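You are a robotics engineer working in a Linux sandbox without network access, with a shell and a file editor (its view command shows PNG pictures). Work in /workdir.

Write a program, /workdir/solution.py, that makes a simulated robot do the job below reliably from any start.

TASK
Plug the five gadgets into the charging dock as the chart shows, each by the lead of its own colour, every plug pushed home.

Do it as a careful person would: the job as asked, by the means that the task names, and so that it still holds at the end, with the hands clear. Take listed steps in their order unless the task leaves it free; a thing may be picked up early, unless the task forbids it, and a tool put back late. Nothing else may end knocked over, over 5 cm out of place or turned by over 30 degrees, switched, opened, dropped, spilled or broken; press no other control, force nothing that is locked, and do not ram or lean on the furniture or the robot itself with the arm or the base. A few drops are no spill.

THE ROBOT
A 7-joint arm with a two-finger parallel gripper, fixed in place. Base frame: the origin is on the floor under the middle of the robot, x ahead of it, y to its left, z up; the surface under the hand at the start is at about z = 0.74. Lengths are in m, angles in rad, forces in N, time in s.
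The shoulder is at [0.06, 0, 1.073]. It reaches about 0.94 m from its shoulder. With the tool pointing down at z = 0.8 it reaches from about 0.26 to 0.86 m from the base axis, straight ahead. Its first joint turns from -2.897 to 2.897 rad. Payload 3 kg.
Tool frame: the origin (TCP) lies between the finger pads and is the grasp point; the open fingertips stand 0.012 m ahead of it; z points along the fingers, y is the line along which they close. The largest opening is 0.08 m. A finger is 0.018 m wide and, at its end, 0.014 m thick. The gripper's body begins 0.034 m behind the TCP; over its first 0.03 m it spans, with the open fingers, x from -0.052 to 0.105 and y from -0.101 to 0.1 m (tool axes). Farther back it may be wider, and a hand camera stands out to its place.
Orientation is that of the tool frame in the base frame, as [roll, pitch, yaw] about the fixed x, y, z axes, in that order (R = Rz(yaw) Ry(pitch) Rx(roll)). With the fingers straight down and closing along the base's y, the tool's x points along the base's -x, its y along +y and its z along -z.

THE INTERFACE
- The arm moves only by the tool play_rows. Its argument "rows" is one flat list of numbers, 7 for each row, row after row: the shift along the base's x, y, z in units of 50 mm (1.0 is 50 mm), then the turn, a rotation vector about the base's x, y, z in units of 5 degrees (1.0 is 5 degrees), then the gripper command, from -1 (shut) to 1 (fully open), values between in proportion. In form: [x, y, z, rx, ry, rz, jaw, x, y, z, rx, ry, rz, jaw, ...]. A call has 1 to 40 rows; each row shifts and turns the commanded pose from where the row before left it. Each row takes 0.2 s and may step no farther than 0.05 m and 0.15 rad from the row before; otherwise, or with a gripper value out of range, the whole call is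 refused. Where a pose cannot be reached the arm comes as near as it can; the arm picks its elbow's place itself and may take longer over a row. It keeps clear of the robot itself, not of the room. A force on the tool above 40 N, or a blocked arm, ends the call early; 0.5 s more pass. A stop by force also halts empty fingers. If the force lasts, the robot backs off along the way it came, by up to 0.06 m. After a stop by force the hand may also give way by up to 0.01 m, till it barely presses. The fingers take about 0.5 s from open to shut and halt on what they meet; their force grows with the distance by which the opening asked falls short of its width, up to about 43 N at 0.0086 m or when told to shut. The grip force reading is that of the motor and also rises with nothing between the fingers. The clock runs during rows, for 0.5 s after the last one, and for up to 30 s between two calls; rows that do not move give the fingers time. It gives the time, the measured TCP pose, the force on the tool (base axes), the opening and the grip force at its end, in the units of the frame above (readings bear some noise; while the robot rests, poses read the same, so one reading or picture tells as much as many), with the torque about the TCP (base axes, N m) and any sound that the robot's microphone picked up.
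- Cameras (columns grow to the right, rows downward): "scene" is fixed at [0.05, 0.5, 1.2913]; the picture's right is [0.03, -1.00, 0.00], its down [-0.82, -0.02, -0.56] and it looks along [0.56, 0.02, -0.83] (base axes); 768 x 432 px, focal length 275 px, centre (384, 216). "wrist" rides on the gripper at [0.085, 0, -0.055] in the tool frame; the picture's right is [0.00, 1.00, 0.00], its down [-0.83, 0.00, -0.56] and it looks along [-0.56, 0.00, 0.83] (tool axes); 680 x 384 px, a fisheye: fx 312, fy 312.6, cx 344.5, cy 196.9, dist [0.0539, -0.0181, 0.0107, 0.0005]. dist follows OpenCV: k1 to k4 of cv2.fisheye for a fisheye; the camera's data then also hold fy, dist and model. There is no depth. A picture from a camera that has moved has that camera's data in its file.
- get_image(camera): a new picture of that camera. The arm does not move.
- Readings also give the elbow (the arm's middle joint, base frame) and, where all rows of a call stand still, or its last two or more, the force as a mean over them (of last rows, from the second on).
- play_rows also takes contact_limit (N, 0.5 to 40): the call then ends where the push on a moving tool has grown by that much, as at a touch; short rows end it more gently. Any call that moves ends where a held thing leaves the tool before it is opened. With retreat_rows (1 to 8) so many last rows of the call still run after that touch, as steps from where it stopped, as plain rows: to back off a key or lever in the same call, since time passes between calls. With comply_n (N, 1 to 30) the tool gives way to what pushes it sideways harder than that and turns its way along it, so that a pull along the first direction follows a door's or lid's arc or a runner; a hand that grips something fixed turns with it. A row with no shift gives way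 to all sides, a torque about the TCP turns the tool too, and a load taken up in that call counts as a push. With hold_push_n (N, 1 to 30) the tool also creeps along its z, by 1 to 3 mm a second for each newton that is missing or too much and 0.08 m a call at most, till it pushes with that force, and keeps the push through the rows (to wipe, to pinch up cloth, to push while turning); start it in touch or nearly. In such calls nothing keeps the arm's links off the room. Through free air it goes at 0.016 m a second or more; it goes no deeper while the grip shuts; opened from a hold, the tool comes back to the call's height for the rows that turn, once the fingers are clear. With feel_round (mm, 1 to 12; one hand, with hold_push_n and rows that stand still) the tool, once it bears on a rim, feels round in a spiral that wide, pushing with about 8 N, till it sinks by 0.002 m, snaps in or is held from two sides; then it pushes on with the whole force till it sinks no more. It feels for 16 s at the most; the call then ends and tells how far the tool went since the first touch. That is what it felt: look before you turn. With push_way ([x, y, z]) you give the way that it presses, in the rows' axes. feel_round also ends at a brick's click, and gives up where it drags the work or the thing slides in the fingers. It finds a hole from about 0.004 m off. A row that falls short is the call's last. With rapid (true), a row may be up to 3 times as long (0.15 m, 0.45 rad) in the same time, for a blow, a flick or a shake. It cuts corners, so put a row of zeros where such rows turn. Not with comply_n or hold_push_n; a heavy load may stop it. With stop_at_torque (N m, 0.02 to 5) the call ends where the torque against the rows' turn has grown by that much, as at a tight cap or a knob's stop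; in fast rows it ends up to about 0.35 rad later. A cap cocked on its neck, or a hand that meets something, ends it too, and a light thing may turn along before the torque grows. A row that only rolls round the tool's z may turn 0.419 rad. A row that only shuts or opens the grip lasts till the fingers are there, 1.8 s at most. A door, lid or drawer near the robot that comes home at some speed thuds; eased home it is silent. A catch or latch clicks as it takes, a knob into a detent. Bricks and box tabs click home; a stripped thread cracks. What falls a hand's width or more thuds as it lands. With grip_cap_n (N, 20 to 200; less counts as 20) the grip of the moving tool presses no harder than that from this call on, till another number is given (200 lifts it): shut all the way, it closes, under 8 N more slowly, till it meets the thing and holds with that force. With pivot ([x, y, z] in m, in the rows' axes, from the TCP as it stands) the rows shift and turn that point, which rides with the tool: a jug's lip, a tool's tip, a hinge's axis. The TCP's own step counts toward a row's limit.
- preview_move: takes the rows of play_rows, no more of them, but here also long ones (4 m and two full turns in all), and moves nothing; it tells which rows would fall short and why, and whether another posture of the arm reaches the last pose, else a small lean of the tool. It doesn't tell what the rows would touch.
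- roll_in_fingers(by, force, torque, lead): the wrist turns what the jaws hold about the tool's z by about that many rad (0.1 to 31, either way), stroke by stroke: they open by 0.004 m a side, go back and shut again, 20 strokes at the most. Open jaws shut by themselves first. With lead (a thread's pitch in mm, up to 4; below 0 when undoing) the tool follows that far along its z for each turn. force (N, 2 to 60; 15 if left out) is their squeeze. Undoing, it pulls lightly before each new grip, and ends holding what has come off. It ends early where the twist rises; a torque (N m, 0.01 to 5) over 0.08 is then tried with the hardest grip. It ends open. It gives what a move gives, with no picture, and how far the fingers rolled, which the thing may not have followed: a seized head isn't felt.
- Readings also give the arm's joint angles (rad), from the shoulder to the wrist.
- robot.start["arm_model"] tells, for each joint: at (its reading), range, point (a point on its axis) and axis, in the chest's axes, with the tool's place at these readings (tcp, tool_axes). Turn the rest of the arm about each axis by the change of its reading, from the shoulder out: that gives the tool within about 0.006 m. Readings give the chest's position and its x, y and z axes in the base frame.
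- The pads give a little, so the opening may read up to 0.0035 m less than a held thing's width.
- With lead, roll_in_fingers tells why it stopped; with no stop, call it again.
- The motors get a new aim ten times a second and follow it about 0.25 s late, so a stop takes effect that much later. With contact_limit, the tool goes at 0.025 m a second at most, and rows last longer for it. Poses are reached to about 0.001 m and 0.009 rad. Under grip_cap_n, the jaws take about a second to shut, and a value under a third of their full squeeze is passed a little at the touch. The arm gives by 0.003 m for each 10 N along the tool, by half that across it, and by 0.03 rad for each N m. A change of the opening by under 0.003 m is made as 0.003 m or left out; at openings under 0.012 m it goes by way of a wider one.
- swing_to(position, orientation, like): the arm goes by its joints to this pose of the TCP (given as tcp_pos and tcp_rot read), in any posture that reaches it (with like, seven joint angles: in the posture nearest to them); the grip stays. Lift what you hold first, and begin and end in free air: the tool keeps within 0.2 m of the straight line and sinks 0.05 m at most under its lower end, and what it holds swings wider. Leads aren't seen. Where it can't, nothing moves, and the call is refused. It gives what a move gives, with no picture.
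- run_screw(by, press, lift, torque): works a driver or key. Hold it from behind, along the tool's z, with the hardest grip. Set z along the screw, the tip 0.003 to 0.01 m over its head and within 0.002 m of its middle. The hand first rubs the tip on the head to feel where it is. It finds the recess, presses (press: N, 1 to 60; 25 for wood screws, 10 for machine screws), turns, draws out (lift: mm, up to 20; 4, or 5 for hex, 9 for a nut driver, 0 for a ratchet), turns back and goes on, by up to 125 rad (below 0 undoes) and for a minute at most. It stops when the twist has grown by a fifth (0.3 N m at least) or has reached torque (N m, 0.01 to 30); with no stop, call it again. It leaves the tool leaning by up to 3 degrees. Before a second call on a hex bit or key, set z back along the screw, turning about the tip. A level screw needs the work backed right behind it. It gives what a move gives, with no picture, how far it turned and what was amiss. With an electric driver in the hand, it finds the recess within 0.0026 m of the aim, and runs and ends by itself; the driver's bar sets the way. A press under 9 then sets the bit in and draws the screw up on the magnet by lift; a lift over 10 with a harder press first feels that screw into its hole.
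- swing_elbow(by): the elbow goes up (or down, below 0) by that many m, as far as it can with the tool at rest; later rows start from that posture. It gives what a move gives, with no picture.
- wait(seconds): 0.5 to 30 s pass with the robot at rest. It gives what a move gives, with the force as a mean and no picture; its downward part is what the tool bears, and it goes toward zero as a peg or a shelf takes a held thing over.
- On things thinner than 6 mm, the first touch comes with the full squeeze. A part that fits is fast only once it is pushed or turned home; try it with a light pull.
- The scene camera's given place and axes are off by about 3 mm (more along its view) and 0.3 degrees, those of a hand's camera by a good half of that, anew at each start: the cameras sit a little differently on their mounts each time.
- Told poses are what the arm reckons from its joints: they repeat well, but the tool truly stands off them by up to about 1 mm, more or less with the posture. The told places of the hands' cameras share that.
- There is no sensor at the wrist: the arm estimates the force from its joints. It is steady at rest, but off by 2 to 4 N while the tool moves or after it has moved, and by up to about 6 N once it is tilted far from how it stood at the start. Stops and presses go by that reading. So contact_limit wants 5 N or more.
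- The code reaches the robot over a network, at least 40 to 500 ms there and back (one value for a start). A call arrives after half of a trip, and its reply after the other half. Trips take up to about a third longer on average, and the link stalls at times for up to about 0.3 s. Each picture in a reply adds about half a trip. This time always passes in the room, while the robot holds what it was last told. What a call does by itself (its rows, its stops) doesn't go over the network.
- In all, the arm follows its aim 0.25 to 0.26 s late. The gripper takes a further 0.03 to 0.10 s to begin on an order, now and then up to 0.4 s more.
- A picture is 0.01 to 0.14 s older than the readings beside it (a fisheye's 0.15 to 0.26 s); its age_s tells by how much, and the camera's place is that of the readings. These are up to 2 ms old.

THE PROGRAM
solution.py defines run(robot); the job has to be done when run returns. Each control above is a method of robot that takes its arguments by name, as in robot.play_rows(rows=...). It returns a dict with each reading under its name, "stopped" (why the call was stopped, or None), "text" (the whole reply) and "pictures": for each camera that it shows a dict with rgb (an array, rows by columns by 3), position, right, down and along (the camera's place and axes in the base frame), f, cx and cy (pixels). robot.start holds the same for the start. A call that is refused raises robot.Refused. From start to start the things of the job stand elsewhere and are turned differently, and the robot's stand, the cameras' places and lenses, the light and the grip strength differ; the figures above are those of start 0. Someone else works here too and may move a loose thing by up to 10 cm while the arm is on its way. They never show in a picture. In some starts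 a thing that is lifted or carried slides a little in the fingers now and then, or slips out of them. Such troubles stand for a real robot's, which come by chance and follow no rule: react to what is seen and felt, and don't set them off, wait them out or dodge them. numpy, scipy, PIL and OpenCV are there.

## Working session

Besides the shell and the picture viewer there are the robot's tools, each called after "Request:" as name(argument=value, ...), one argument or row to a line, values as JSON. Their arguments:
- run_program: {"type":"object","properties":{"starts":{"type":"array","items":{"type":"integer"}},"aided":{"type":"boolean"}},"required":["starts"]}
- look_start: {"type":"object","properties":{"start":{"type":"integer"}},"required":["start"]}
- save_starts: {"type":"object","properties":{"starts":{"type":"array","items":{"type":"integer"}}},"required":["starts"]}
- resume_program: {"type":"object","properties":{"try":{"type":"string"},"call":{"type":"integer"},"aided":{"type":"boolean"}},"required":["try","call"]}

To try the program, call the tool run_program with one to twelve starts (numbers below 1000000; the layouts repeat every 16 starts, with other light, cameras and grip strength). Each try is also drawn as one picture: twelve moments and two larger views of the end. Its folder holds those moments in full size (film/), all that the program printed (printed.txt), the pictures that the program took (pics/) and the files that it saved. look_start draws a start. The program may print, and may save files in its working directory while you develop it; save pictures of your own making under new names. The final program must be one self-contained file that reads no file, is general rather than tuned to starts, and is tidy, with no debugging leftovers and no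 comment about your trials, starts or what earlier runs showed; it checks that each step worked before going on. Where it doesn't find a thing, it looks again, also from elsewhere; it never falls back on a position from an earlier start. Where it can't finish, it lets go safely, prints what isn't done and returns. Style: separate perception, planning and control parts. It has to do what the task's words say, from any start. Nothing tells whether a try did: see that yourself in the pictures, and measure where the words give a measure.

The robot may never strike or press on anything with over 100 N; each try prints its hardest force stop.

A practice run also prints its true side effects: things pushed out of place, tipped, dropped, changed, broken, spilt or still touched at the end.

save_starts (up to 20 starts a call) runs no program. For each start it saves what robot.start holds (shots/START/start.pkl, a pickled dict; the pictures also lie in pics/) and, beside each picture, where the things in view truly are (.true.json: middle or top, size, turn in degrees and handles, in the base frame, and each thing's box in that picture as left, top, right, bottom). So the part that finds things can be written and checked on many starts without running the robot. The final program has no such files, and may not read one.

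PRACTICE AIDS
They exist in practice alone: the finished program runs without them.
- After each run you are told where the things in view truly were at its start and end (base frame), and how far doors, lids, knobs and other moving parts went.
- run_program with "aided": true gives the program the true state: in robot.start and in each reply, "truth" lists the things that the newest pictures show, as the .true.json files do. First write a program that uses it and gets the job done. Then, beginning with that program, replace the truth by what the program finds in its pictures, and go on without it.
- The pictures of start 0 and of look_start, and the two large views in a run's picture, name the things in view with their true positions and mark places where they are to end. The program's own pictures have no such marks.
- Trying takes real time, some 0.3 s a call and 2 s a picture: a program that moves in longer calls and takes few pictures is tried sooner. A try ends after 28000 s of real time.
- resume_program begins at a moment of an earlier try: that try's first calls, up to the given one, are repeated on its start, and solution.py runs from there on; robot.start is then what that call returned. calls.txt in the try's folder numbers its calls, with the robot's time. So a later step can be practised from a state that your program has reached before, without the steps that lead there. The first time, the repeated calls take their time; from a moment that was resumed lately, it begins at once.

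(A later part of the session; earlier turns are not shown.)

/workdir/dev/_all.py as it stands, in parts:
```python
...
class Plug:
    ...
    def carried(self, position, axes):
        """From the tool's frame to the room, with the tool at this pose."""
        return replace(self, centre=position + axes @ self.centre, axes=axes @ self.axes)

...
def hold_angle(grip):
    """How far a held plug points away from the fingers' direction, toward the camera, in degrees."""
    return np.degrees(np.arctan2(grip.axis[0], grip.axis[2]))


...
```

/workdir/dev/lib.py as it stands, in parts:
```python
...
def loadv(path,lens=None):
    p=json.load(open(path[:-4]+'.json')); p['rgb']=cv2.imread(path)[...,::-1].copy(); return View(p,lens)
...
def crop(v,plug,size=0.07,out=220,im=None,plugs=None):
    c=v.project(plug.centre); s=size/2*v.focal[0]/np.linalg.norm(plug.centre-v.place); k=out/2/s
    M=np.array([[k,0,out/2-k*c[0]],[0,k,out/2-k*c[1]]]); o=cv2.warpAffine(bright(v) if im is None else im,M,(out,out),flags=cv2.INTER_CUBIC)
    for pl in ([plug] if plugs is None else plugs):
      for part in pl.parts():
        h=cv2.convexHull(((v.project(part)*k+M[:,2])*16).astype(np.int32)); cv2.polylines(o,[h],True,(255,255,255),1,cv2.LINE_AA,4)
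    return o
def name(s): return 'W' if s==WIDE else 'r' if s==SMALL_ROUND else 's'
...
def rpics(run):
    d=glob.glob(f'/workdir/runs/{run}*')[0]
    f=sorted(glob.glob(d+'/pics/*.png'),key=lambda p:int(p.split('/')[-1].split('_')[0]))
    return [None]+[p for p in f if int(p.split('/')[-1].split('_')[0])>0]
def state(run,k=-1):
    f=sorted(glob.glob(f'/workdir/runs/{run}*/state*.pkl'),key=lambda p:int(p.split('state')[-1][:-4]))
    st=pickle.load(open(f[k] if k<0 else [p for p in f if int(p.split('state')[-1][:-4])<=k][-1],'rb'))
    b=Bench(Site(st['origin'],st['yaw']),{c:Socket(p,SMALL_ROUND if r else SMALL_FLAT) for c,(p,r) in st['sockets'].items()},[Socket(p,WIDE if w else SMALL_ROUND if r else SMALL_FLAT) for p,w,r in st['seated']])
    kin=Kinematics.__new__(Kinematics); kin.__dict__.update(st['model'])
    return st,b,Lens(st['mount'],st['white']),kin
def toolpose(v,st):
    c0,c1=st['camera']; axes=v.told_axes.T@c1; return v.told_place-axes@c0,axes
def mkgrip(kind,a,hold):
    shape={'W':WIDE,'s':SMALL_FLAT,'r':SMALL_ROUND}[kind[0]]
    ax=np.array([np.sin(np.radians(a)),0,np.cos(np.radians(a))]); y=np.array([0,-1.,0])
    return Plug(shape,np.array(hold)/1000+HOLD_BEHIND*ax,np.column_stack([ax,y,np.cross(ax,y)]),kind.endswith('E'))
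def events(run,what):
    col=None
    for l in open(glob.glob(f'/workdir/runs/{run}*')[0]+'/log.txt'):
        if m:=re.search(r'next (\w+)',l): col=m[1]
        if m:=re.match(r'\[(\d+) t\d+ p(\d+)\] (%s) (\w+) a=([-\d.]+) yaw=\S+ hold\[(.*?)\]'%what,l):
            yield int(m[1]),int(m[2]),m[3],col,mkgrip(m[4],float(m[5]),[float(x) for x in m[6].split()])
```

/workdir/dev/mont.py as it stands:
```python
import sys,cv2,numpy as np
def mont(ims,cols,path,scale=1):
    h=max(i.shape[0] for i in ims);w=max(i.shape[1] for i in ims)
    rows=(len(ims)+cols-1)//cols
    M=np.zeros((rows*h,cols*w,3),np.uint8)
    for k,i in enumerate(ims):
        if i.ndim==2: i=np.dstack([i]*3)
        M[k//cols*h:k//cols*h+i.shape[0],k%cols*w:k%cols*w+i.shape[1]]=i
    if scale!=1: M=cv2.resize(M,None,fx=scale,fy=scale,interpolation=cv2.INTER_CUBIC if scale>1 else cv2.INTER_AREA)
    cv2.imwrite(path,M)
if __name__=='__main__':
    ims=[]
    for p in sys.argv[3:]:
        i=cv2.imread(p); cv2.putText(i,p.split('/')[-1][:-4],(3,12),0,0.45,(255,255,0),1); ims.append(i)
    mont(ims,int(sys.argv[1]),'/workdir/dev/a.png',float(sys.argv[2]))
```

```bash
cd /workdir/dev; ls ../runs | tail -20; for r in ../runs/044*; do echo == $r; python3 ov.py $(basename $r) 2>&1 | cut -c1-220 | head -30; done
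```

```text
040_start19
040_start23
041_start18
042_start18
043_start17
043_start18
043_start19
043_start20
043_start23
043_start24
043_start25
043_start26
043_start29
043_start31
044_start18
044_start19
044_start23
044_start26
044_start29
044_start31
== ../runs/044_start18
== 044_start18
27p7 red W [-201 -10] hd124 >W p0 |44 14.8 ~23 laid H. HOME
85p14 red r [42 -115] hd19 >r p-11 |79 8.6 !97 there is no room to turn plug, as 
112p21 red r [23 -165] hd8 >r p-2 |42 8.6 ~19 H. HOME
169p28 blue W [-40 -142] hd86 >W p0 |90 14.8 !181 there is no room to turn plug, as 
197p35 blue W [18 -171] hd90 p-1 >W p0 |44 14.8 ~25 laid H................ !282 plug did not find hole again
313p48 pink W [-121 -175] hd88 p-1 >W p0 |44 14.8 ~23 laid H. HOME
374p55 pink s [101 -99] hd9 >s p-14 |75 7.0 !386 there is no room to turn plug, as 
401p62 pink sE [67 -138] hd-11 p-1 >sE p-17 |41 7.0 ~27 H. HOME
455p69 yellow W [144 -52] hd-114 >W p0 |44 14.8 ~22 laid H. HOME
513p76 yellow sE [174 -107] hd122 p1 >sE p6 dn3.3 dn2.3 |57 0.0 !524 fingers missed plug
536p82 yellow s [226 -117] hd102 >s p0 |43 11.3 ~22 H. HOME
590p89 green WE [127 -173] hd-24 >WE p0 |69 8.2 |69 8.2 |69 8.2 !612 plug is not held squarely by its r
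627p98 green WE [177 -173] hd16 >WE p0 |44 8.2 ~2 !656 hand has no room at socket
671p106 green W [217 -177] hd-45 >W p-12 |38 14.8 ~27 laid H. HOME
732p113 green s [-75 -117] hd14 >s p-2 |76 11.3 !744 there is no room to turn plug, as 
759p120 green s [-99 -169] hd14 >s p0 |44 11.3 ~21 H. HOME
812p127 blue WE [38 -108] hd-16 >WE p-10 |68 8.2 !824 hand has no room at socket
839p134 blue WE [22 7] hd7 p-2 !839 hand has no room round plug or its
849p138 blue W [-17 8] hd27 p-3 !849 hand has no room round plug or its
859p142 blue W [-17 8] hd26 p-3 !859 hand has no room round plug or its
869p146 blue WE [22 7] hd6 p-2 !869 hand has no room round plug or its
879p150 blue W [-17 8] hd27 p-3 !879 hand has no room round plug or its
889p154 blue W [-17 8] hd27 p-3 !889 hand has no room round plug or its
899p158 blue W [-17 8] hd26 p-3 !899 hand has no room round plug or its
909p162 blue W [-17 8] hd27 p-3 !909 hand has no room round plug or its
919p166 blue W [-18 8] hd27 p-3 !919 hand has no room round plug or its
== ../runs/044_start19
== 044_start19
26p7 green W [162 -140] hd-90 >W p0 |44 15.0 ~24 laid H. HOME
84p14 green s [-14 -118] hd7 >s p-16 |73 11.5 !96 there is no room to turn plug, as 
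111p21 green s [17 -164] hd13 >s p-2 |42 11.5 ~34 H. HOME
164p28 blue W [-92 -176] hd94 >W p0 |43 15.0 ~28 laid H... HOME
228p35 blue s [3 -116] hd5 >s p-15 |43 10.9 ~29 H............ !312 plug would not go home STOP
326p44 blue s [-40 -148] hd-26 >s p0 |90 13.0 |90 13.0 |90 13.0 !340 plug is not held squarely by its r
355p50 blue s [-1 -151] hd-31 >sE p-0 |77 13.3 |77 13.3 |77 13.3 !369 plug is not held squarely by its r
384p56 blue s [-57 -148] hd-41 >s p0 |89 13.0 |89 13.0 |89 13.0 !398 plug is not held squarely by its r
414p62 blue s [-19 -159] hd-37 >s p0 |44 13.2 |44 13.2 |44 13.2 !428 plug is not held squarely by its r
443p68 blue s [-92 -157] hd-56 >s p0 |77 11.2 !455 there is no room to turn plug, as 
470p75 yellow W [42 -130] hd-119 >W p0 |43 15.1 ~25 laid H. HOME
528p82 yellow s [-55 -109] hd-42 >s p-21 |43 11.5 ~22 H........ HOME
597p89 pink W [-128 -99] hd80 >W p0 |43 15.0 ~26 laid H. HOME
655p96 pink s [128 -97] hd13 >s p-8 |81 11.5 !667 there is no room to turn plug, as 
682p103 pink s [120 -151] hd6 >s p-15 |36 10.9 ~34 ~28 ~12 STOP !771 plug is not square between fingers
782p113 pink s [170 -132] hd2 >s p-17 |33 13.2 |33 13.3 |33 13.3 !796 plug is not held squarely by its r
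811p119 pink s [120 -161] hd-5 >s p-20 |23 10.9 ~21 H....... HOME(nosnap)
884p126 red W [-146 -77] hd84 >W p0 |43 15.1 ~28 laid H.. HOME
945p133 red r [18 -106] hd13 >r p-15 |75 8.7 !957 there is no room to turn plug, as 
972p140 red r [22 -162] hd-0 p-1 >r p-7 |36 8.5 ~30 H. HOME
1027p147 blue s [-118 -152] hd-59 >s p0 |43 13.2 |43 13.2 |43 13.2 !1041 plug is not held squarely by its r
1057p153 blue s [-59 -169] hd-29 >sE p0 |44 13.3 |44 13.3 |44 13.3 !1071 plug is not held squarely by its r
1086p159 blue sE [-0 -165] hd-26 >sE p0 |43 13.3 |43 13.3 |43 13.3 !1100 plug is not held squarely by its r
1116p165 blue s [-59 -152] hd-29 >s p0 |78 13.0 |78 11.2 !1130 there is no room to turn plug, as 
1144p172 blue s [-114 -162] hd-30 >s p-2 |41 11.4 ~22 H...... HOME regrip SHORT SHORT
1263p193 pink None STOP !1265 fingers did not get round seated p SHORT
1285p200 pink None regrip pulled laid H. HOME
1317p203 pink sE [70 -46] hd-110 !1317 hand has no room round plug regrip pulled laid H. HOME
1353p208 pink sE [104 -42] hd-82 p-1 !1353 hand has no room round plug regrip pulled laid H. HOME
== ../runs/044_start23
== 044_start23
26p7 green W [99 -134] hd-118 >W p0 |44 15.2 ~26 laid H. HOME
84p14 green s [20 -122] hd18 >s p-20 |38 11.7 ~31 H.. HOME
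140p21 pink W [-206 -101] hd101 >W p0 |44 15.2 ~25 laid H. HOME
198p28 pink sE [129 -110] hd13 >sE p-17 |72 7.3 !210 there is no room to turn plug, as 
225p35 pink sE [179 -151] hd13 p-1 >sE p-17 |40 7.3 ~31 H. HOME
279p42 blue W [-71 -140] hd110 >W p0 |44 15.2 ~26 laid H. HOME
336p49 blue sE [50 -115] hd15 >sE p-20 |44 7.3 ~30 H.... HOME
398p56 red W [-154 -18] hd99 >W p0 dn3.2 dn3.2 |65 15.2 !408 plug has to be laid elsewhere firs
423p62 red W [-149 -146] hd98 >W p0 |43 15.2 ~28 laid H. HOME
481p69 red r [31 -118] hd15 >r p-14 |75 12.1 |75 12.1 |75 12.1 !495 plug is not held squarely by its r
510p75 red r [2 -166] hd0 >r p-1 |42 8.8 ~30 H. HOME
564p82 yellow W [160 -24] hd-94 >W p0 dn2.0 dn2.0 |65 15.2 |65 15.2 |65 15.2 !586 plug is not held squarely by its r
602p91 yellow W [160 -149] hd-73 >W p0 |44 15.2 ~25 laid H. HOME
659p98 yellow sE [61 -124] hd10 >sE p-21 |36 7.0 ~29 H.... JAM JAM HOME
747p110 blue s [60 53] hd-100 p1 !747 hand has no room round plug STOP !753 fingers did not get round seated p
764p116 blue s [61 53] hd-102 p2 !764 hand has no room round plug regrip pulled laid H. HOME
800p121 blue s [58 -111] hd89 p-1 >s p0 |89 11.7 !812 there is no room to turn plug, as 
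828p128 blue s [19 -151] hd83 p-1 >s p0 |44 11.7 ~26 H.... HOME
912p141 blue None regrip pulled laid H......... !954 plug would not go home
968p146 blue W [5 -133] hd121 p-2 >W p-15 |35 14.7 |35 15.2 ~28 laid H !1013 nothing was touched THUD THUD again
== ../runs/044_start26
== 044_start26
26p7 green W [47 -175] hd-104 >W p0 |43 15.2 SHORT SHORT SHORT ~35 laid H................ !112 plug did not find hole again
143p20 pink W [-185 -90] hd86 >W p0 dn1.8 dn1.8 |44 15.2 ~28 laid H. HOME
201p27 pink sE [104 -126] hd8 >sE p-16 |42 7.1 ~32 H. HOME
253p34 blue W [-178 -181] hd76 >W p0 |44 15.2 ~27 laid H...... HOME
322p41 blue sE [62 -106] hd26 >sE p-21 |43 7.1 ~33 ~30 H.. HOME
396p49 red W [-77 -129] hd93 >W p0 |44 15.2 ~27 laid H. HOME
454p56 red r [74 -113] hd37 >r p-16 |74 8.7 !466 there is no room to turn plug, as 
481p63 red r [79 -168] hd32 p1 >r p0 |44 8.7 ~26 H. HOME
534p70 yellow W [135 -127] hd-68 >W p0 |44 15.2 ~27 laid H. HOME
591p77 yellow s [72 -121] hd17 >s p-18 |71 11.5 !603 there is no room to turn plug, as 
619p84 yellow s [100 -112] hd-1 p1 >sE p0 |89 13.1 |89 13.1 |89 13.1 !633 plug is not held squarely by its r
649p90 yellow s [108 -128] hd7 p1 >sE p-1 |76 13.6 |76 13.3 |76 13.3 !663 plug is not held squarely by its r
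678p96 yellow s [169 -127] hd20 >s p0 |89 13.1 |89 13.1 |89 13.1 !692 plug is not held squarely by its r
708p102 yellow s [109 -117] hd0 p1 >sE p-5 |60 13.3 |60 13.3 |60 13.3 !722 plug is not held squarely by its r
737p108 yellow s [131 -137] hd8 >s p0 |77 13.6 |77 13.6 |78 13.6 !751 plug is not held squarely by its r
766p114 green W [-36 -172] hd-7 >W p-17 |40 15.4 ~21 laid H. HOME
825p121 green s [-106 -143] hd-31 >s p0 |89 11.5 !837 there is no room to turn plug, as 
853p128 green s [-158 -145] hd-35 >s p0 |43 11.5 SHORT !866 plug was held up on its way
882p135 green s [-191 -109] hd-53 >s p-4 |39 11.5 SHORT SHORT ~44 H. HOME
936p142 yellow s [169 -129] hd19 >s p0 |78 11.5 !948 there is no room to turn plug, as 
963p149 yellow s [96 -123] hd1 p1 >sE p-1 |64 13.3 |64 13.1 |64 12.6 !977 plug is not held squarely by its r
991p155 yellow s [54 -147] hd-12 p-1 >s p0 |78 13.1 |78 13.1 |78 13.1 !1005 plug is not held squarely by its r
1020p161 yellow s [-20 -155] hd-34 >s p-1 |77 11.5 !1032 there is no room to turn plug, as 
1048p168 yellow s [44 -154] hd-18 >s p0 |44 13.3 |44 13.1 |44 13.1 !1062 plug is not held squarely by its r
1077p174 yellow s [102 -142] hd4 >sE p-2 |63 7.4 !1089 there is no room to turn plug, as 
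1126p187 blue None regrip pulled laid H !1139 nothing was touched again
1169p196 blue W [-0 -174] hd12 >W p0 |44 17.0 |44 17.3 |44 17.3 !1183 plug is not held squarely by its r
1198p202 blue W [-98 -171] hd34 >W p-13 |31 17.0 |31 17.0 |31 16.8 !1212 plug is not held squarely by its r
1227p208 blue W [-179 -150] hd44 p1 >W p0 |65 17.3 |65 17.3 |65 17.3 !1241 plug is not held squarely by its r
== ../runs/044_start29
== 044_start29
26p7 red W [-72 -134] hd121 >W p0 |44 15.0 ~23 laid H. HOME
88p14 red r [0 -124] hd32 >r p-15 |74 9.0 !100 there is no room to turn plug, as 
115p21 red r [-30 -151] hd12 >r p-6 |38 8.3 ~21 H. HOME
170p28 pink W [-158 -116] hd95 >W p0 dn1.6 dn1.6 |44 15.4 ~26 laid H. HOME
229p35 pink sE [69 -137] hd-13 p-1 >sE p-18 |39 7.0 ~29 H.... HOME
288p42 blue W [-229 -124] hd93 p-1 >W p0 |43 15.0 ~22 laid H....... JAM !364 plug would not go home
379p52 blue W [-3 -151] hd-3 >W p-10 |39 15.4 |39 15.4 ~27 laid H.. HOME
444p60 blue s [17 -119] hd35 >s p-8 |82 11.8 !456 there is no room to turn plug, as 
471p67 blue s [-5 -146] hd10 >s p-15 |36 11.5 ~33 H. HOME
523p74 yellow W [188 -19] hd-80 >W p-4 dn2.0 dn1.7 |65 15.4 !536 there is no room to turn plug, as 
551p81 yellow W [179 -148] hd-70 >W p0 |43 15.4 ~31 laid H........ HOME(nosnap) THUD
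638p88 yellow sE [24 -53] hd14 !638 hand has no room round plug regrip pulled !646 plug is not square between fingers
657p94 green W [121 -145] hd-65 >W p0 |90 15.4 !669 there is no room to turn plug, as 
685p101 green W [158 -172] hd-60 >W p0 |44 15.0 ~31 laid H. HOME
742p108 green s [-36 -128] hd2 >s p0 |89 12.8 |89 12.8 |89 12.8 !756 plug is not held squarely by its r
771p114 green s [-0 -144] hd3 >s p0 |78 11.8 !783 there is no room to turn plug, as 
798p121 green s [-43 -150] hd-6 >s p0 |90 11.8 !810 there is no room to turn plug, as 
826p128 green s [-0 -151] hd3 >s p0 |44 11.5 ~34 H.. HOME
940p153 blue sE [42 51] hd45 p1 !940 hand has no room round plug STOP !946 fingers did not get round seated p
958p159 blue sE [39 50] hd57 p1 !958 hand has no room round plug regrip pulled laid H.......... !1005 plug would not go home
1019p166 blue WE [-4 -166] hd58 >W p12 !1025 plug is no longer where it was
1037p172 blue WE [-2 -161] hd72 >WE p27 !1043 plug is no longer where it was
1055p178 blue WE [-1 -161] hd72 >WE p24 !1061 plug is no longer where it was
1073p184 blue WE [-1 -161] hd72 >WE p20 !1079 plug is no longer where it was
1090p190 blue WE [-2 -162] hd71 >WE p27 !1096 plug is no longer where it was
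1107p196 blue WE [-1 -161] hd70 >WE p24 !1113 plug is no longer where it was
== ../runs/044_start31
== 044_start31
27p7 green W [88 -170] hd-81 >W p0 |43 15.2 ~28 laid H. HOME
85p14 green s [16 -119] hd19 >s p-18 |71 11.5 !97 there is no room to turn plug, as 
112p21 green s [-22 -157] hd-17 >s p-13 |37 11.5 ~30 H.... !163 plug would not go home STOP
185p33 green None regrip pulled laid H.. HOME
229p39 green None regrip pulled laid H. HOME
270p45 green None regrip pulled laid H... HOME
315p51 green None regrip pulled laid H. HOME
347p54 pink W [-198 -111] hd86 >W p0 |44 15.2 ~24 laid H. HOME
406p61 pink sE [141 -101] hd32 >sE p-14 |63 7.1 !418 there is no room to turn plug, as 
433p68 pink sE [179 -152] hd21 p-1 >sE p-18 |39 7.1 ~27 H.... HOME
497p75 blue W [-181 -192] hd86 >W p0 |44 15.2 ~23 laid H.. HOME
557p82 blue s [-26 -140] hd-14 STOP !558 hand did not get over plug
569p86 blue s [-26 -140] hd-14 STOP !570 hand did not get over plug
581p90 blue s [-26 -140] hd-13 STOP !582 hand did not get over plug
593p94 blue s [-26 -140] hd-14 STOP !594 hand did not get over plug
605p98 blue s [-26 -139] hd-13 STOP !606 hand did not get over plug
617p102 blue s [-26 -140] hd-14 STOP !618 hand did not get over plug
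629p106 red W [-76 -120] hd120 >W p0 |44 15.2 STOP ~57 !662 it is not clear how plug sits in f
677p114 yellow W [146 -80] hd-96 >W p0 |44 15.2 ~27 laid H................ !765 plug did not find hole again
796p127 red W [-82 -171] hd119 >W p0 |44 15.2 ~21 laid H. HOME
856p134 red r [-7 -159] hd17 >r p23 !862 plug is no longer where it was
874p140 red r [-7 -159] hd17 >r p25 !880 plug is no longer where it was
891p146 red r [-7 -159] hd17 >r p26 !897 plug is no longer where it was
909p152 red r [-7 -159] hd17 >r p24 !915 plug is no longer where it was
926p158 red r [-6 -159] hd17 >r p39 !932 plug is no longer where it was
943p164 blue sE [-18 -112] hd-22 p-1 >s p-10 |67 11.7 !955 there is no room to turn plug, as  THUD
970p171 green sE [-54 -229] hd149 p-1 !970 hand did not get over plug
980p175 red r [-95 -201] hd1 >r p-14 |37 8.7 ~28 H. HOME
1034p182 blue s [-73 -139] hd-31 >s p-20 |44 13.6 |44 13.3 |44 13.3 !1048 plug is not held squarely by its r
```

```bash
cd /workdir/dev; cat ov.py sl st4.py last.py; cat lib.py
```

```text
"""ov.py RUN... : a line per attempt"""
import sys,re,glob
for run in sys.argv[1:]:
  for d in sorted(glob.glob(f'/workdir/runs/{run}*')):
    print('==',d.split('/')[-1]); cur=''
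    for l in open(d+'/log.txt'):
        m=re.match(r'\[(\d+) t(\d+) p(\d+)\] +(\S+) ?(.*)',l)
        if not m: continue
        c,t,p,k,r=m.groups(); r=re.sub(r'\[ +','[',re.sub(r' +',' ',r)); r0=re.sub(r'(\d)\.\d*',r'\1',r)
        if k=='next':
            print(cur) if cur else 0; cur=f'{c}p{p} '+re.sub(r' m0$| p-?0','',re.sub(r' -?\d+ ?\]',']',r0))
        elif k=='over': cur+=' >'+' '.join(re.findall(r'^(\w+) .*? (p-?\d+)',r0)[0])
        elif k=='shut': cur+=' |%s %s'%(re.findall(r'a=(-?\d+)',r)[0],re.findall(r'([\d.]+)mm',r)[-1])
        elif k=='down' and (x:=re.match(r'([\d.]+)mm',r)) and float(x[1])>1.2: cur+=' dn'+x[1]
        elif k=='pivoted': cur+=' ~'+re.findall(r'a=(-?\d+)',r)[0]
        elif k=='hover': taps=0; cur+=' H'
        elif k=='tap': cur+='.'
        elif k=='home': cur+=' HOME'+('' if 'True' in r else '(nosnap)')
        elif k=='SETBACK': cur+=f' !{c} '+r.replace('the ','')[:34]
        elif k=='STOP': cur+=' STOP'
        elif k in('JAM','THUD','SHORT','tow','pulled','laid','again','regrip'): cur+=' '+k
        elif k=='seat': pass
    print(cur)
#!/bin/bash
# sl RUN FROM TO : log lines between calls
awk -v a=$2 -v b=$3 '{c=substr($1,2)+0; if (c>=a && c<=b) print}' /workdir/runs/$1*/log.txt | sed -E 's/ +/ /g; s/\[ /[/g; s/ t[0-9]+ / /; s/ m0.00//; s/ foot .*//' | cut -c1-${4:-170}
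import re,glob,sys
for d in sorted(glob.glob('/workdir/runs/%s*'%sys.argv[1])):
    L=open(d+'/log.txt').read().split('\n'); o=[]
    for i,l in enumerate(L):
        if ' hover ' in l and 'truth' in L[i-1]:
            k=[x for x in L[:i] if ' pivoted ' in x or ' pulled ' in x][-1]
            kind=re.search(r'pivoted (\w+) a=(\d+)',k); j=L.index(k)
            t0=re.search(r'tilt (\d+) .*lean ([\d.]+)',L[j-2]) if kind else None
            n=0
            for x in L[i:]:
                n+=' tap ' in x
                if 'home' in x or 'SETBACK' in x: break
            if kind and t0: o.append('%s%s/%d m%s t%s n%d%s'%(kind[1],kind[2],int(t0[1])-float(t0[2]),re.search(r'hover (\S+)mm',l)[1],re.search(r'tilt (\d+)',L[i-1])[1],n,'' if 'home' in x else '!'))
    print(d[-2:],' | '.join(o))
"""last.py RUN COLS p1 p2 ...  (p = running number of get_image in the log, negative from the end)"""
import cv2,glob,numpy as np,sys
from mont import mont
run,cols,idx=sys.argv[1],int(sys.argv[2]),[int(v) for v in sys.argv[3:]]
d=glob.glob(f'/workdir/runs/{run}*')[0]
f=sorted(glob.glob(d+'/pics/*.png'),key=lambda p:int(p.split('/')[-1].split('_')[0]))
f=[p for p in f if int(p.split('/')[-1].split('_')[0])>0]
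ims=[]
for k in idx:
    p=f[k] if k<0 else f[k-1]
    i=cv2.imread(p)
    if 'scene' in p: i=cv2.resize(i[90:320,200:608],(680,384),interpolation=cv2.INTER_CUBIC)
    i=np.clip(i*min(2.5,110/i.mean()),0,255).astype(np.uint8); cv2.putText(i,'p%d'%k,(5,20),0,0.6,(0,255,255),1); ims.append(i)
mont(ims,cols,'/workdir/dev/a.png')
import sys,glob,json,pickle,cv2,numpy as np,os
from mont import mont
np.set_printoptions(precision=4,suppress=True,linewidth=200)
_src=''.join(open(f).read() for f in sorted(glob.glob('/workdir/src/[a-y]_*.py')))
open('/workdir/dev/_all.py','w').write(_src)
from _all import *
def loadv(path,lens=None):
    p=json.load(open(path[:-4]+'.json')); p['rgb']=cv2.imread(path)[...,::-1].copy(); return View(p,lens)
def pics(run,cam='wrist'): return sorted(glob.glob(glob.glob(f'/workdir/runs/{run}*')[0]+f'/pics/*_{cam}.png'),key=lambda p:int(p.split('/')[-1].split('_')[0]))
PAL={'red':(0,0,255),'green':(0,255,0),'blue':(255,60,0),'pink':(255,100,255),'yellow':(0,255,255)}
def colmap(v):
    o=np.repeat((v.light*60)[...,None],3,2)
    for k,c in PAL.items(): m=v.colour(k)[...,None]; o=o*(1-m)+m*np.array(c)
    return o.clip(0,255).astype(np.uint8)
def bright(v): return np.ascontiguousarray((v.rgb/v.lens.white*230).clip(0,255).astype(np.uint8)[...,::-1])
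def draw(im,v,plug,col=(255,255,255),k=1):
    for part in plug.parts():
        h=cv2.convexHull((v.project(part)*k*16+(k-1)*8).astype(np.int32)); cv2.polylines(im,[h],True,col,1,cv2.LINE_AA,4)
def crop(v,plug,size=0.07,out=220,im=None,plugs=None):
    c=v.project(plug.centre); s=size/2*v.focal[0]/np.linalg.norm(plug.centre-v.place); k=out/2/s
    M=np.array([[k,0,out/2-k*c[0]],[0,k,out/2-k*c[1]]]); o=cv2.warpAffine(bright(v) if im is None else im,M,(out,out),flags=cv2.INTER_CUBIC)
    for pl in ([plug] if plugs is None else plugs):
      for part in pl.parts():
        h=cv2.convexHull(((v.project(part)*k+M[:,2])*16).astype(np.int32)); cv2.polylines(o,[h],True,(255,255,255),1,cv2.LINE_AA,4)
    return o
def name(s): return 'W' if s==WIDE else 'r' if s==SMALL_ROUND else 's'
def cal(r):
    o,y,m,w=pickle.load(open(glob.glob(f'/workdir/runs/{r}')[0]+'/cal.pkl','rb'))[:4]; return Site(o,y),Lens(m,w)
DOCKS={0:(0.473,0.501,-45),1:(0.367,0.535,-45),2:(0.402,0.57,-45),3:(0.474,0.571,-45),7:(0.508,0.465,-45),9:(0.508,0.536,-45),10:(0.367,0.466,-45),13:(0.472,0.361,-45),15:(0.638,-0.08,-90)}
def fake(k):
    x,y,a=DOCKS[k]; site=Site(np.array([x,y,0.7736]),np.radians(a))
    b=Bench(site,{c:Socket(site.at(d,0.079,h),SMALL_ROUND if c=='red' else SMALL_FLAT) for c,d,h in zip(COLOURS,[-.156,-.078,0,.078,.156],[.1126,.0926,.1078,.1057,.1197])})
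    return b,Kinematics(pickle.load(open(f'/workdir/shots/{k}/start.pkl','rb')))
def fakegrip(shape,a,edge=False):
    ax=np.array([np.sin(np.radians(a)),0,np.cos(np.radians(a))]); y=np.array([0,-1.,0])
    return Plug(shape,np.array([-0.0068,0,0.0096])+HOLD_BEHIND*ax,np.column_stack([ax,y,np.cross(ax,y)]),edge)
import re
def rpics(run):
    d=glob.glob(f'/workdir/runs/{run}*')[0]
    f=sorted(glob.glob(d+'/pics/*.png'),key=lambda p:int(p.split('/')[-1].split('_')[0]))
    return [None]+[p for p in f if int(p.split('/')[-1].split('_')[0])>0]
def state(run,k=-1):
    f=sorted(glob.glob(f'/workdir/runs/{run}*/state*.pkl'),key=lambda p:int(p.split('state')[-1][:-4]))
    st=pickle.load(open(f[k] if k<0 else [p for p in f if int(p.split('state')[-1][:-4])<=k][-1],'rb'))
    b=Bench(Site(st['origin'],st['yaw']),{c:Socket(p,SMALL_ROUND if r else SMALL_FLAT) for c,(p,r) in st['sockets'].items()},[Socket(p,WIDE if w else SMALL_ROUND if r else SMALL_FLAT) for p,w,r in st['seated']])
    kin=Kinematics.__new__(Kinematics); kin.__dict__.update(st['model'])
    return st,b,Lens(st['mount'],st['white']),kin
def toolpose(v,st):
    c0,c1=st['camera']; axes=v.told_axes.T@c1; return v.told_place-axes@c0,axes
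def mkgrip(kind,a,hold):
    shape={'W':WIDE,'s':SMALL_FLAT,'r':SMALL_ROUND}[kind[0]]
    ax=np.array([np.sin(np.radians(a)),0,np.cos(np.radians(a))]); y=np.array([0,-1.,0])
    return Plug(shape,np.array(hold)/1000+HOLD_BEHIND*ax,np.column_stack([ax,y,np.cross(ax,y)]),kind.endswith('E'))
def events(run,what):
    col=None
    for l in open(glob.glob(f'/workdir/runs/{run}*')[0]+'/log.txt'):
        if m:=re.search(r'next (\w+)',l): col=m[1]
        if m:=re.match(r'\[(\d+) t\d+ p(\d+)\] (%s) (\w+) a=([-\d.]+) yaw=\S+ hold\[(.*?)\]'%what,l):
            yield int(m[1]),int(m[2]),m[3],col,mkgrip(m[4],float(m[5]),[float(x) for x in m[6].split()])
```

```bash
cd /workdir/dev; ./sl 044_start29 310 365 150; echo; ./sl 044_start19 250 313 150
```

```text
[317 p46] truth hold~ [-2. 1.3 21. ] site [-236.9 -151.3 26. ] tilt 53 yaw 135.00 lean 23.78
[317 p46] expected W a=26.0 yaw=0.2 hold[-7.5 0.1 11.2] tip[7.3 0.2 41.5]
[317 p46] pivoted W a=22.5 yaw=0.2 hold[-6.8 0.3 10.4] tip[6.1 0.5 41.6] 15.0mm [-0.4 -0.8 -2.1]
[321 p46] hanging [60.5 -237.1 421.3]
[322 p46] laid
[325 p47] truth hold~ [-1.3 0.5 20. ] site [0.5 -1.1 97. ] tilt 7 yaw 45.00 lean -22.17
[325 p47] hover -0.4mm 0.96 [0.6 0.3 0.1 2.5 0.1 -0.1 -0.1]
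[327 p47] touch -0.3mm 0.0mm
[327 p47] grip W a=23.3 yaw=0.2 hold[-6.3 0.3 10.4] tip[7. 0.5 41.4] hole [0. 0.6 -0.1]
[332 p47] tap [-0. -0.] [0.5 -0. ] 0.7mm 9.30
[335 p47] tap [-0.2 0.2] [-0.2 -0.1] 0.6mm 11.00
[338 p47] tap [-0. 1.] [-0.2 1. ] 0.8mm 12.30
[341 p47] tap [-0. -1.2] [-0.2 -1.1] 1.0mm 9.90
[344 p47] tap [0.4 1.2] [0.4 0.8] 1.6mm 9.40
[347 p47] tap [0.4 -1.2] [0.7 -1.1] 1.7mm 9.20
[350 p47] tap [-0.6 0.2] [-0.6 0.4] 2.4mm 9.60
[350 p47] push 2.4mm 9.60 False [0. 0. 0.] [-0.5 -1.9 12.3]
[351 p47] push 3.1mm 13.50 False [1.3 1.4 -0.8] [2.4 0.6 16.2]
[352 p47] push 3.6mm 19.50 False [2.2 1.9 -1.3] [4.2 2.2 22.2]
[353 p47] push 4.2mm 24.10 False [2.5 2.4 -2. ] [5.3 4.8 26.8]
[354 p47] push 4.6mm 28.30 False [2.4 2.2 -2.4] [7.6 6.6 31. ]
[355 p47] push 5.8mm 28.90 False [1.5 1.5 -3.7] [9.1 6.4 31.6]
[356 p47] push 6.7mm 28.80 False [0.5 0.4 -4.6] [9.1 6.5 31.5]
[357 p47] push 8.2mm 29.10 False [0.3 0.1 -6.1] [9.1 5.8 31.8]
[357 p47] JAM 8.2mm 29.10 [2.4 -0.1]
[358 p48] truth hold~ [-1. 1. 12.4] site [-0.9 -2.5 55. ] tilt 29 yaw 45.00 lean -25.32
[359 p48] push 10.6mm 4.80 False [0. 0. 0.] [-1.1 -1.6 7.5]
[360 p48] push 11.6mm 11.20 False [1.2 0.8 -1. ] [-0.1 -1. 13.9]
[361 p48] push 12.4mm 15.90 False [1.8 1.6 -1.8] [2.2 0.9 18.6]
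[362 p48] push 13.4mm 20.30 False [2.2 2.2 -2.9] [4.8 4.4 23. ]
[363 p48] push 15.0mm 22.80 False [2.9 2.5 -4.6] [8.3 7.2 25.5]
[364 p48] push 18.7mm 19.90 False [1.2 0.9 -8.2] [9.2 5.7 22.6]
[364 p48] SETBACK the plug would not go home
[365 p49] truth hold~ [-0.8 0.4 9.2] site [0.5 0.3 48. ] tilt 56 yaw 45.00 lean -19.42

[251 p38] stroked [1.5 0.6 9.4]
[260 p39] truth hold~ [-9.3 -1. 12. ] site [-20.1 -91.1 20.1] tilt 63 yaw -135.00 lean 23.66
[260 p39] expected s a=26.0 yaw=-0.2 hold[-9.2 -0.4 7.3] tip[2.9 -0.5 32.2]
[260 p39] pivoted s a=29.8 yaw=-0.2 hold[-10.9 -0.1 3.9] tip[2.9 -0.2 28. ] 11.2mm [-0.1 -0.4 -1.1]
[263 p40] truth hold~ [-9.5 -1.4 13.2] site [1.6 82.2 168.1] tilt 10 yaw -135.00 lean -29.79
[263 p40] hover 0.2mm 0.92 [0.8 0.7 0.1 1.7 -0.5 0.3 0.5]
[265 p40] touch 0.4mm 1.50
[265 p40] grip s a=29.6 yaw=-0.2 hold[-11. -0.1 3.9] tip[2.7 -0.2 28. ] hole [0.1 -0.1 0.3]
[270 p40] tap [-0. -0.] [0.4 -0.6] 0.9mm 8.10
[273 p40] tap [-0. 0.6] [-0.2 0.5] 1.0mm 7.80
[275 p40] tap [-0.2 -1.2] [0. -1.1] 0.0mm 3.90
[277 p40] tap [0.2 1.2] [0. 0.7] 0.2mm 4.00
[280 p40] tap [-0. 1.8] [0.1 1.9] 0.6mm 9.50
[283 p40] tap [-0.6 -1. ] [-0.6 -0.8] 0.6mm 11.90
[286 p40] tap [-0. -2.2] [0.7 -2.4] 0.4mm 11.30
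[289 p40] tap [0.8 0.6] [0.6 0.2] 0.5mm 10.60
[292 p40] tap [-0.4 -2.2] [-0.8 -1.5] 0.8mm 11.00
[295 p40] tap [-0.8 1. ] [-0.6 0.7] 0.6mm 10.50
[298 p40] tap [-0.2 2.2] [0.4 1.9] 0.6mm 11.50
[301 p40] tap [-0.2 -2.4] [-0.1 -1.8] 1.5mm 10.70
[301 p40] push 1.5mm 10.70 False [0. 0. 0.] [-3.4 -2.4 9.2]
[302 p40] push 2.6mm 14.60 False [0.3 0.2 -1.1] [-2.3 -1.2 13.1]
[303 p40] push 2.9mm 19.20 False [0.6 0.4 -1.5] [-3. -2.1 17.7]
[304 p40] push 3.5mm 23.10 False [0.7 0.7 -2.1] [-2.8 -1.3 21.6]
[305 p40] push 4.5mm 25.30 False [0.8 0.7 -3.2] [-2.4 -1.7 23.8]
[306 p40] push 5.1mm 26.00 False [0.8 1. -3.8] [-1. -0.5 24.5]
[307 p40] push 6.1mm 27.00 False [0.9 0.7 -4.8] [0.8 0.9 25.5]
[308 p40] push 6.6mm 28.10 False [0.8 0.6 -5.3] [0.7 0.5 26.6]
[309 p40] push 7.9mm 29.00 False [0.6 0.5 -6.6] [0.3 -0.2 27.5]
[310 p40] push 9.7mm 28.60 False [0. -0.1 -8.5] [2.1 0.8 27.1]
[311 p40] push 10.8mm 29.00 False [-0.2 -0.5 -9.6] [1. -0.5 27.5]
[312 p40] push 11.6mm 30.00 False [-0.4 -0.4 -10.4] [0. -1.3 28.5]
[312 p40] SETBACK the plug would not go home
[313 p41] truth hold~ [-15.9 -0.8 7.2] site [0.9 85.7 124.1] tilt 17 yaw -135.00 lean -31.51
```

```bash
cd /workdir/dev; python3 st4.py 044; ./sl 044_start31 130 165 150
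```

```text
18 W23/23 m-0.0 t1 n1 | r19/26 m-0.0 t7 n1 | W25/27 m-0.6 t9 n16! | W23/24 m-0.5 t5 n1 | sE27/30 m-0.2 t3 n1 | W22/21 m0.0 t1 n1 | s22/23 m-0.0 t1 n1 | W27/31 m-0.1 t4 n1 | s21/28 m-0.6 t9 n1
19 W24/25 m-0.1 t2 n1 | s34/36 m-0.0 t2 n1 | W28/27 m-0.1 t1 n3 | s29/39 m0.2 t10 n12 | W25/25 m-0.0 t0 n1 | s22/21 m-0.2 t0 n8 | W26/28 m0.0 t2 n1 | s21/40 m0.1 t19 n7 | W28/27 m0.0 t0 n2 | r30/36 m-0.1 t6 n1 | s22/20 m-0.1 t2 n6
23 W26/26 m-0.2 t0 n1 | s31/35 m-0.2 t4 n2 | W25/24 m0.2 t2 n1 | sE31/34 m-0.5 t3 n1 | W26/26 m-0.3 t0 n1 | sE30/32 m-0.2 t2 n4 | W28/27 m-0.1 t0 n1 | r30/31 m-0.2 t2 n1 | W25/25 m-0.2 t1 n1 | sE29/33 m-0.2 t6 n4 | s26/23 m-0.4 t2 n4 | W28/29 m7.7 t46 n0!
26 W35/41 m0.2 t6 n16! | W28/29 m-0.1 t1 n1 | sE32/34 m-0.3 t5 n1 | W27/26 m-0.4 t1 n6 | sE30/30 m-0.1 t1 n2 | W27/25 m-0.3 t1 n1 | r26/25 m-0.1 t1 n1 | W27/26 m0.1 t0 n1 | W21/14 m-0.0 t7 n1 | s44/45 m-0.0 t1 n1
29 W23/26 m-0.2 t4 n1 | r21/32 m0.1 t11 n1 | W26/25 m-0.2 t1 n1 | sE29/26 m-0.6 t2 n4 | W22/29 m-0.4 t7 n7 | W27/24 m-0.1 t3 n2 | s33/39 m-0.1 t7 n1 | W31/30 m-0.2 t1 n8 | W31/30 m-0.1 t0 n1 | s34/31 m-0.1 t2 n2
31 W28/31 m-0.1 t3 n1 | s30/38 m0.1 t9 n4 | W24/24 m0.1 t0 n1 | sE27/36 m-0.8 t7 n4 | W23/23 m-0.1 t0 n2 | W27/28 m-0.5 t5 n16! | W21/22 m-0.6 t3 n1 | r28/33 m-0.1 t5 n1 | s28/32 m-0.0 t4 n1
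[130 p24] stroked [-2. 2.5 12.5]
[131 p24] stroked [-1.5 2.2 8.6]
[140 p25] truth hold~ [-3.9 0.1 15.5] site [-7.8 -156.5 22. ] tilt 63 yaw 30.00 lean 24.01
[140 p25] expected s a=26.0 yaw=-0.3 hold[-7.5 -0.6 9.5] tip[4.7 -0.7 34.5]
[140 p25] pivoted s a=30.8 yaw=-0.3 hold[-7.7 -0.6 8.5] tip[6.5 -0.7 32.4] 11.5mm [-0.1 -0.2 -0.7]
[143 p26] truth hold~ [-4.3 0.5 15. ] site [-78.2 78.7 153. ] tilt 9 yaw 1.00 lean -31.00
[143 p26] hover 0.1mm 0.87 [-0. 0.4 0. 2.2 -0.1 -0. 0.1]
[145 p26] touch -0.3mm -0.30
[145 p26] grip s a=30.9 yaw=-0.3 hold[-7.7 -0.6 8.4] tip[6.5 -0.7 32.2] hole [0. 0.5 -0.2]
[149 p26] tap [-0. -0.] [0.1 -0.5] 0.2mm 4.70
[151 p26] tap [-0. 0.8] [0.4 1.1] 0.2mm 4.40
[153 p26] tap [-0.2 0.4] [-0.3 -0.2] 0.1mm 4.90
[156 p26] tap [-0. -1.6] [-0.5 -1.9] 2.3mm 7.30
[156 p26] push 2.3mm 7.30 False [0. 0. 0.] [-3.3 -0.3 8.3]
[157 p26] push 3.1mm 12.80 False [-0.1 -0.1 -0.9] [-1.8 -0.2 13.8]
[158 p26] push 3.5mm 17.60 False [1.2 -0.1 -1.3] [-2. 0.2 18.6]
[159 p26] push 4.3mm 22.00 False [2.1 -0.4 -2.2] [0.4 0.6 23. ]
[160 p26] push 6.7mm 22.90 False [0.4 -0.1 -4.6] [-0.9 0.2 23.9]
[161 p26] push 7.5mm 25.90 False [0.4 -0.1 -5.4] [-1.7 -0.4 26.9]
[162 p26] push 8.7mm 27.10 False [0.4 -0.1 -6.6] [-3. -0.4 28.1]
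[163 p26] push 13.0mm 22.70 True [-1.3 0. -10.9] [-6. 0.8 23.7]
[163 p26] SETBACK the plug would not go home
[164 p27] truth hold~ [-7.5 0. 9.4] site [-79.2 80.7 106. ] tilt 6 yaw 0.0mm lean -32.14
[165 p28] truth hold~ [-7.5 0. 9.4] site [-79.2 80.7 106. ] tilt 5 yaw 0.0mm lean -32.14
```

```bash
cd /workdir/dev; cat > t30.py <<'EOF'
from lib import *
import pickle
data=[]
for d in sorted(glob.glob('/workdir/runs/04[34]*')):
    run=d.split('/')[-1]; L=open(d+'/log.txt').read().split('\n'); P=rpics(run)
    try: st,b,lens,kin=state(run)
    except Exception as e: continue
    for c,p,what,col,g in events(run,'pivoted'):
        t=[l for l in L if l.startswith('[%d '%c) and 'truth' in l]
        if not t: continue
        m=re.search(r'hold~ \[(.*?)\].*tilt (\d+) .*lean ([-\d.]+)',t[0]); 
        if not m: continue
        data.append(dict(run=run,c=c,p=p,col=col,kind=name(g.shape)+'E'*g.on_edge,a=hold_angle(g),hold=g.hold*1000,path=P[p],true=int(m[2])-float(m[3]),cen=np.array([float(x) for x in m[1].split()])))
pickle.dump(data,open('held.pkl','wb')); print(len(data))
ims=[]
for e in data[-72::3]:
    st,b,lens,kin=state(e['run']); v=loadv(e['path'],lens); g=mkgrip(e['kind'],e['a'],e['hold']).carried(*toolpose(v,st))
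    o=crop(v,g,0.06,260,plugs=[]); cv2.putText(o,'%s %.0f/%.0f'%(e['kind'],e['a'],e['true']),(3,15),0,0.5,(0,255,255),1); ims.append(o)
mont(ims,6,'/workdir/dev/a.png')
EOF
python3 t30.py
```

```text
91
```

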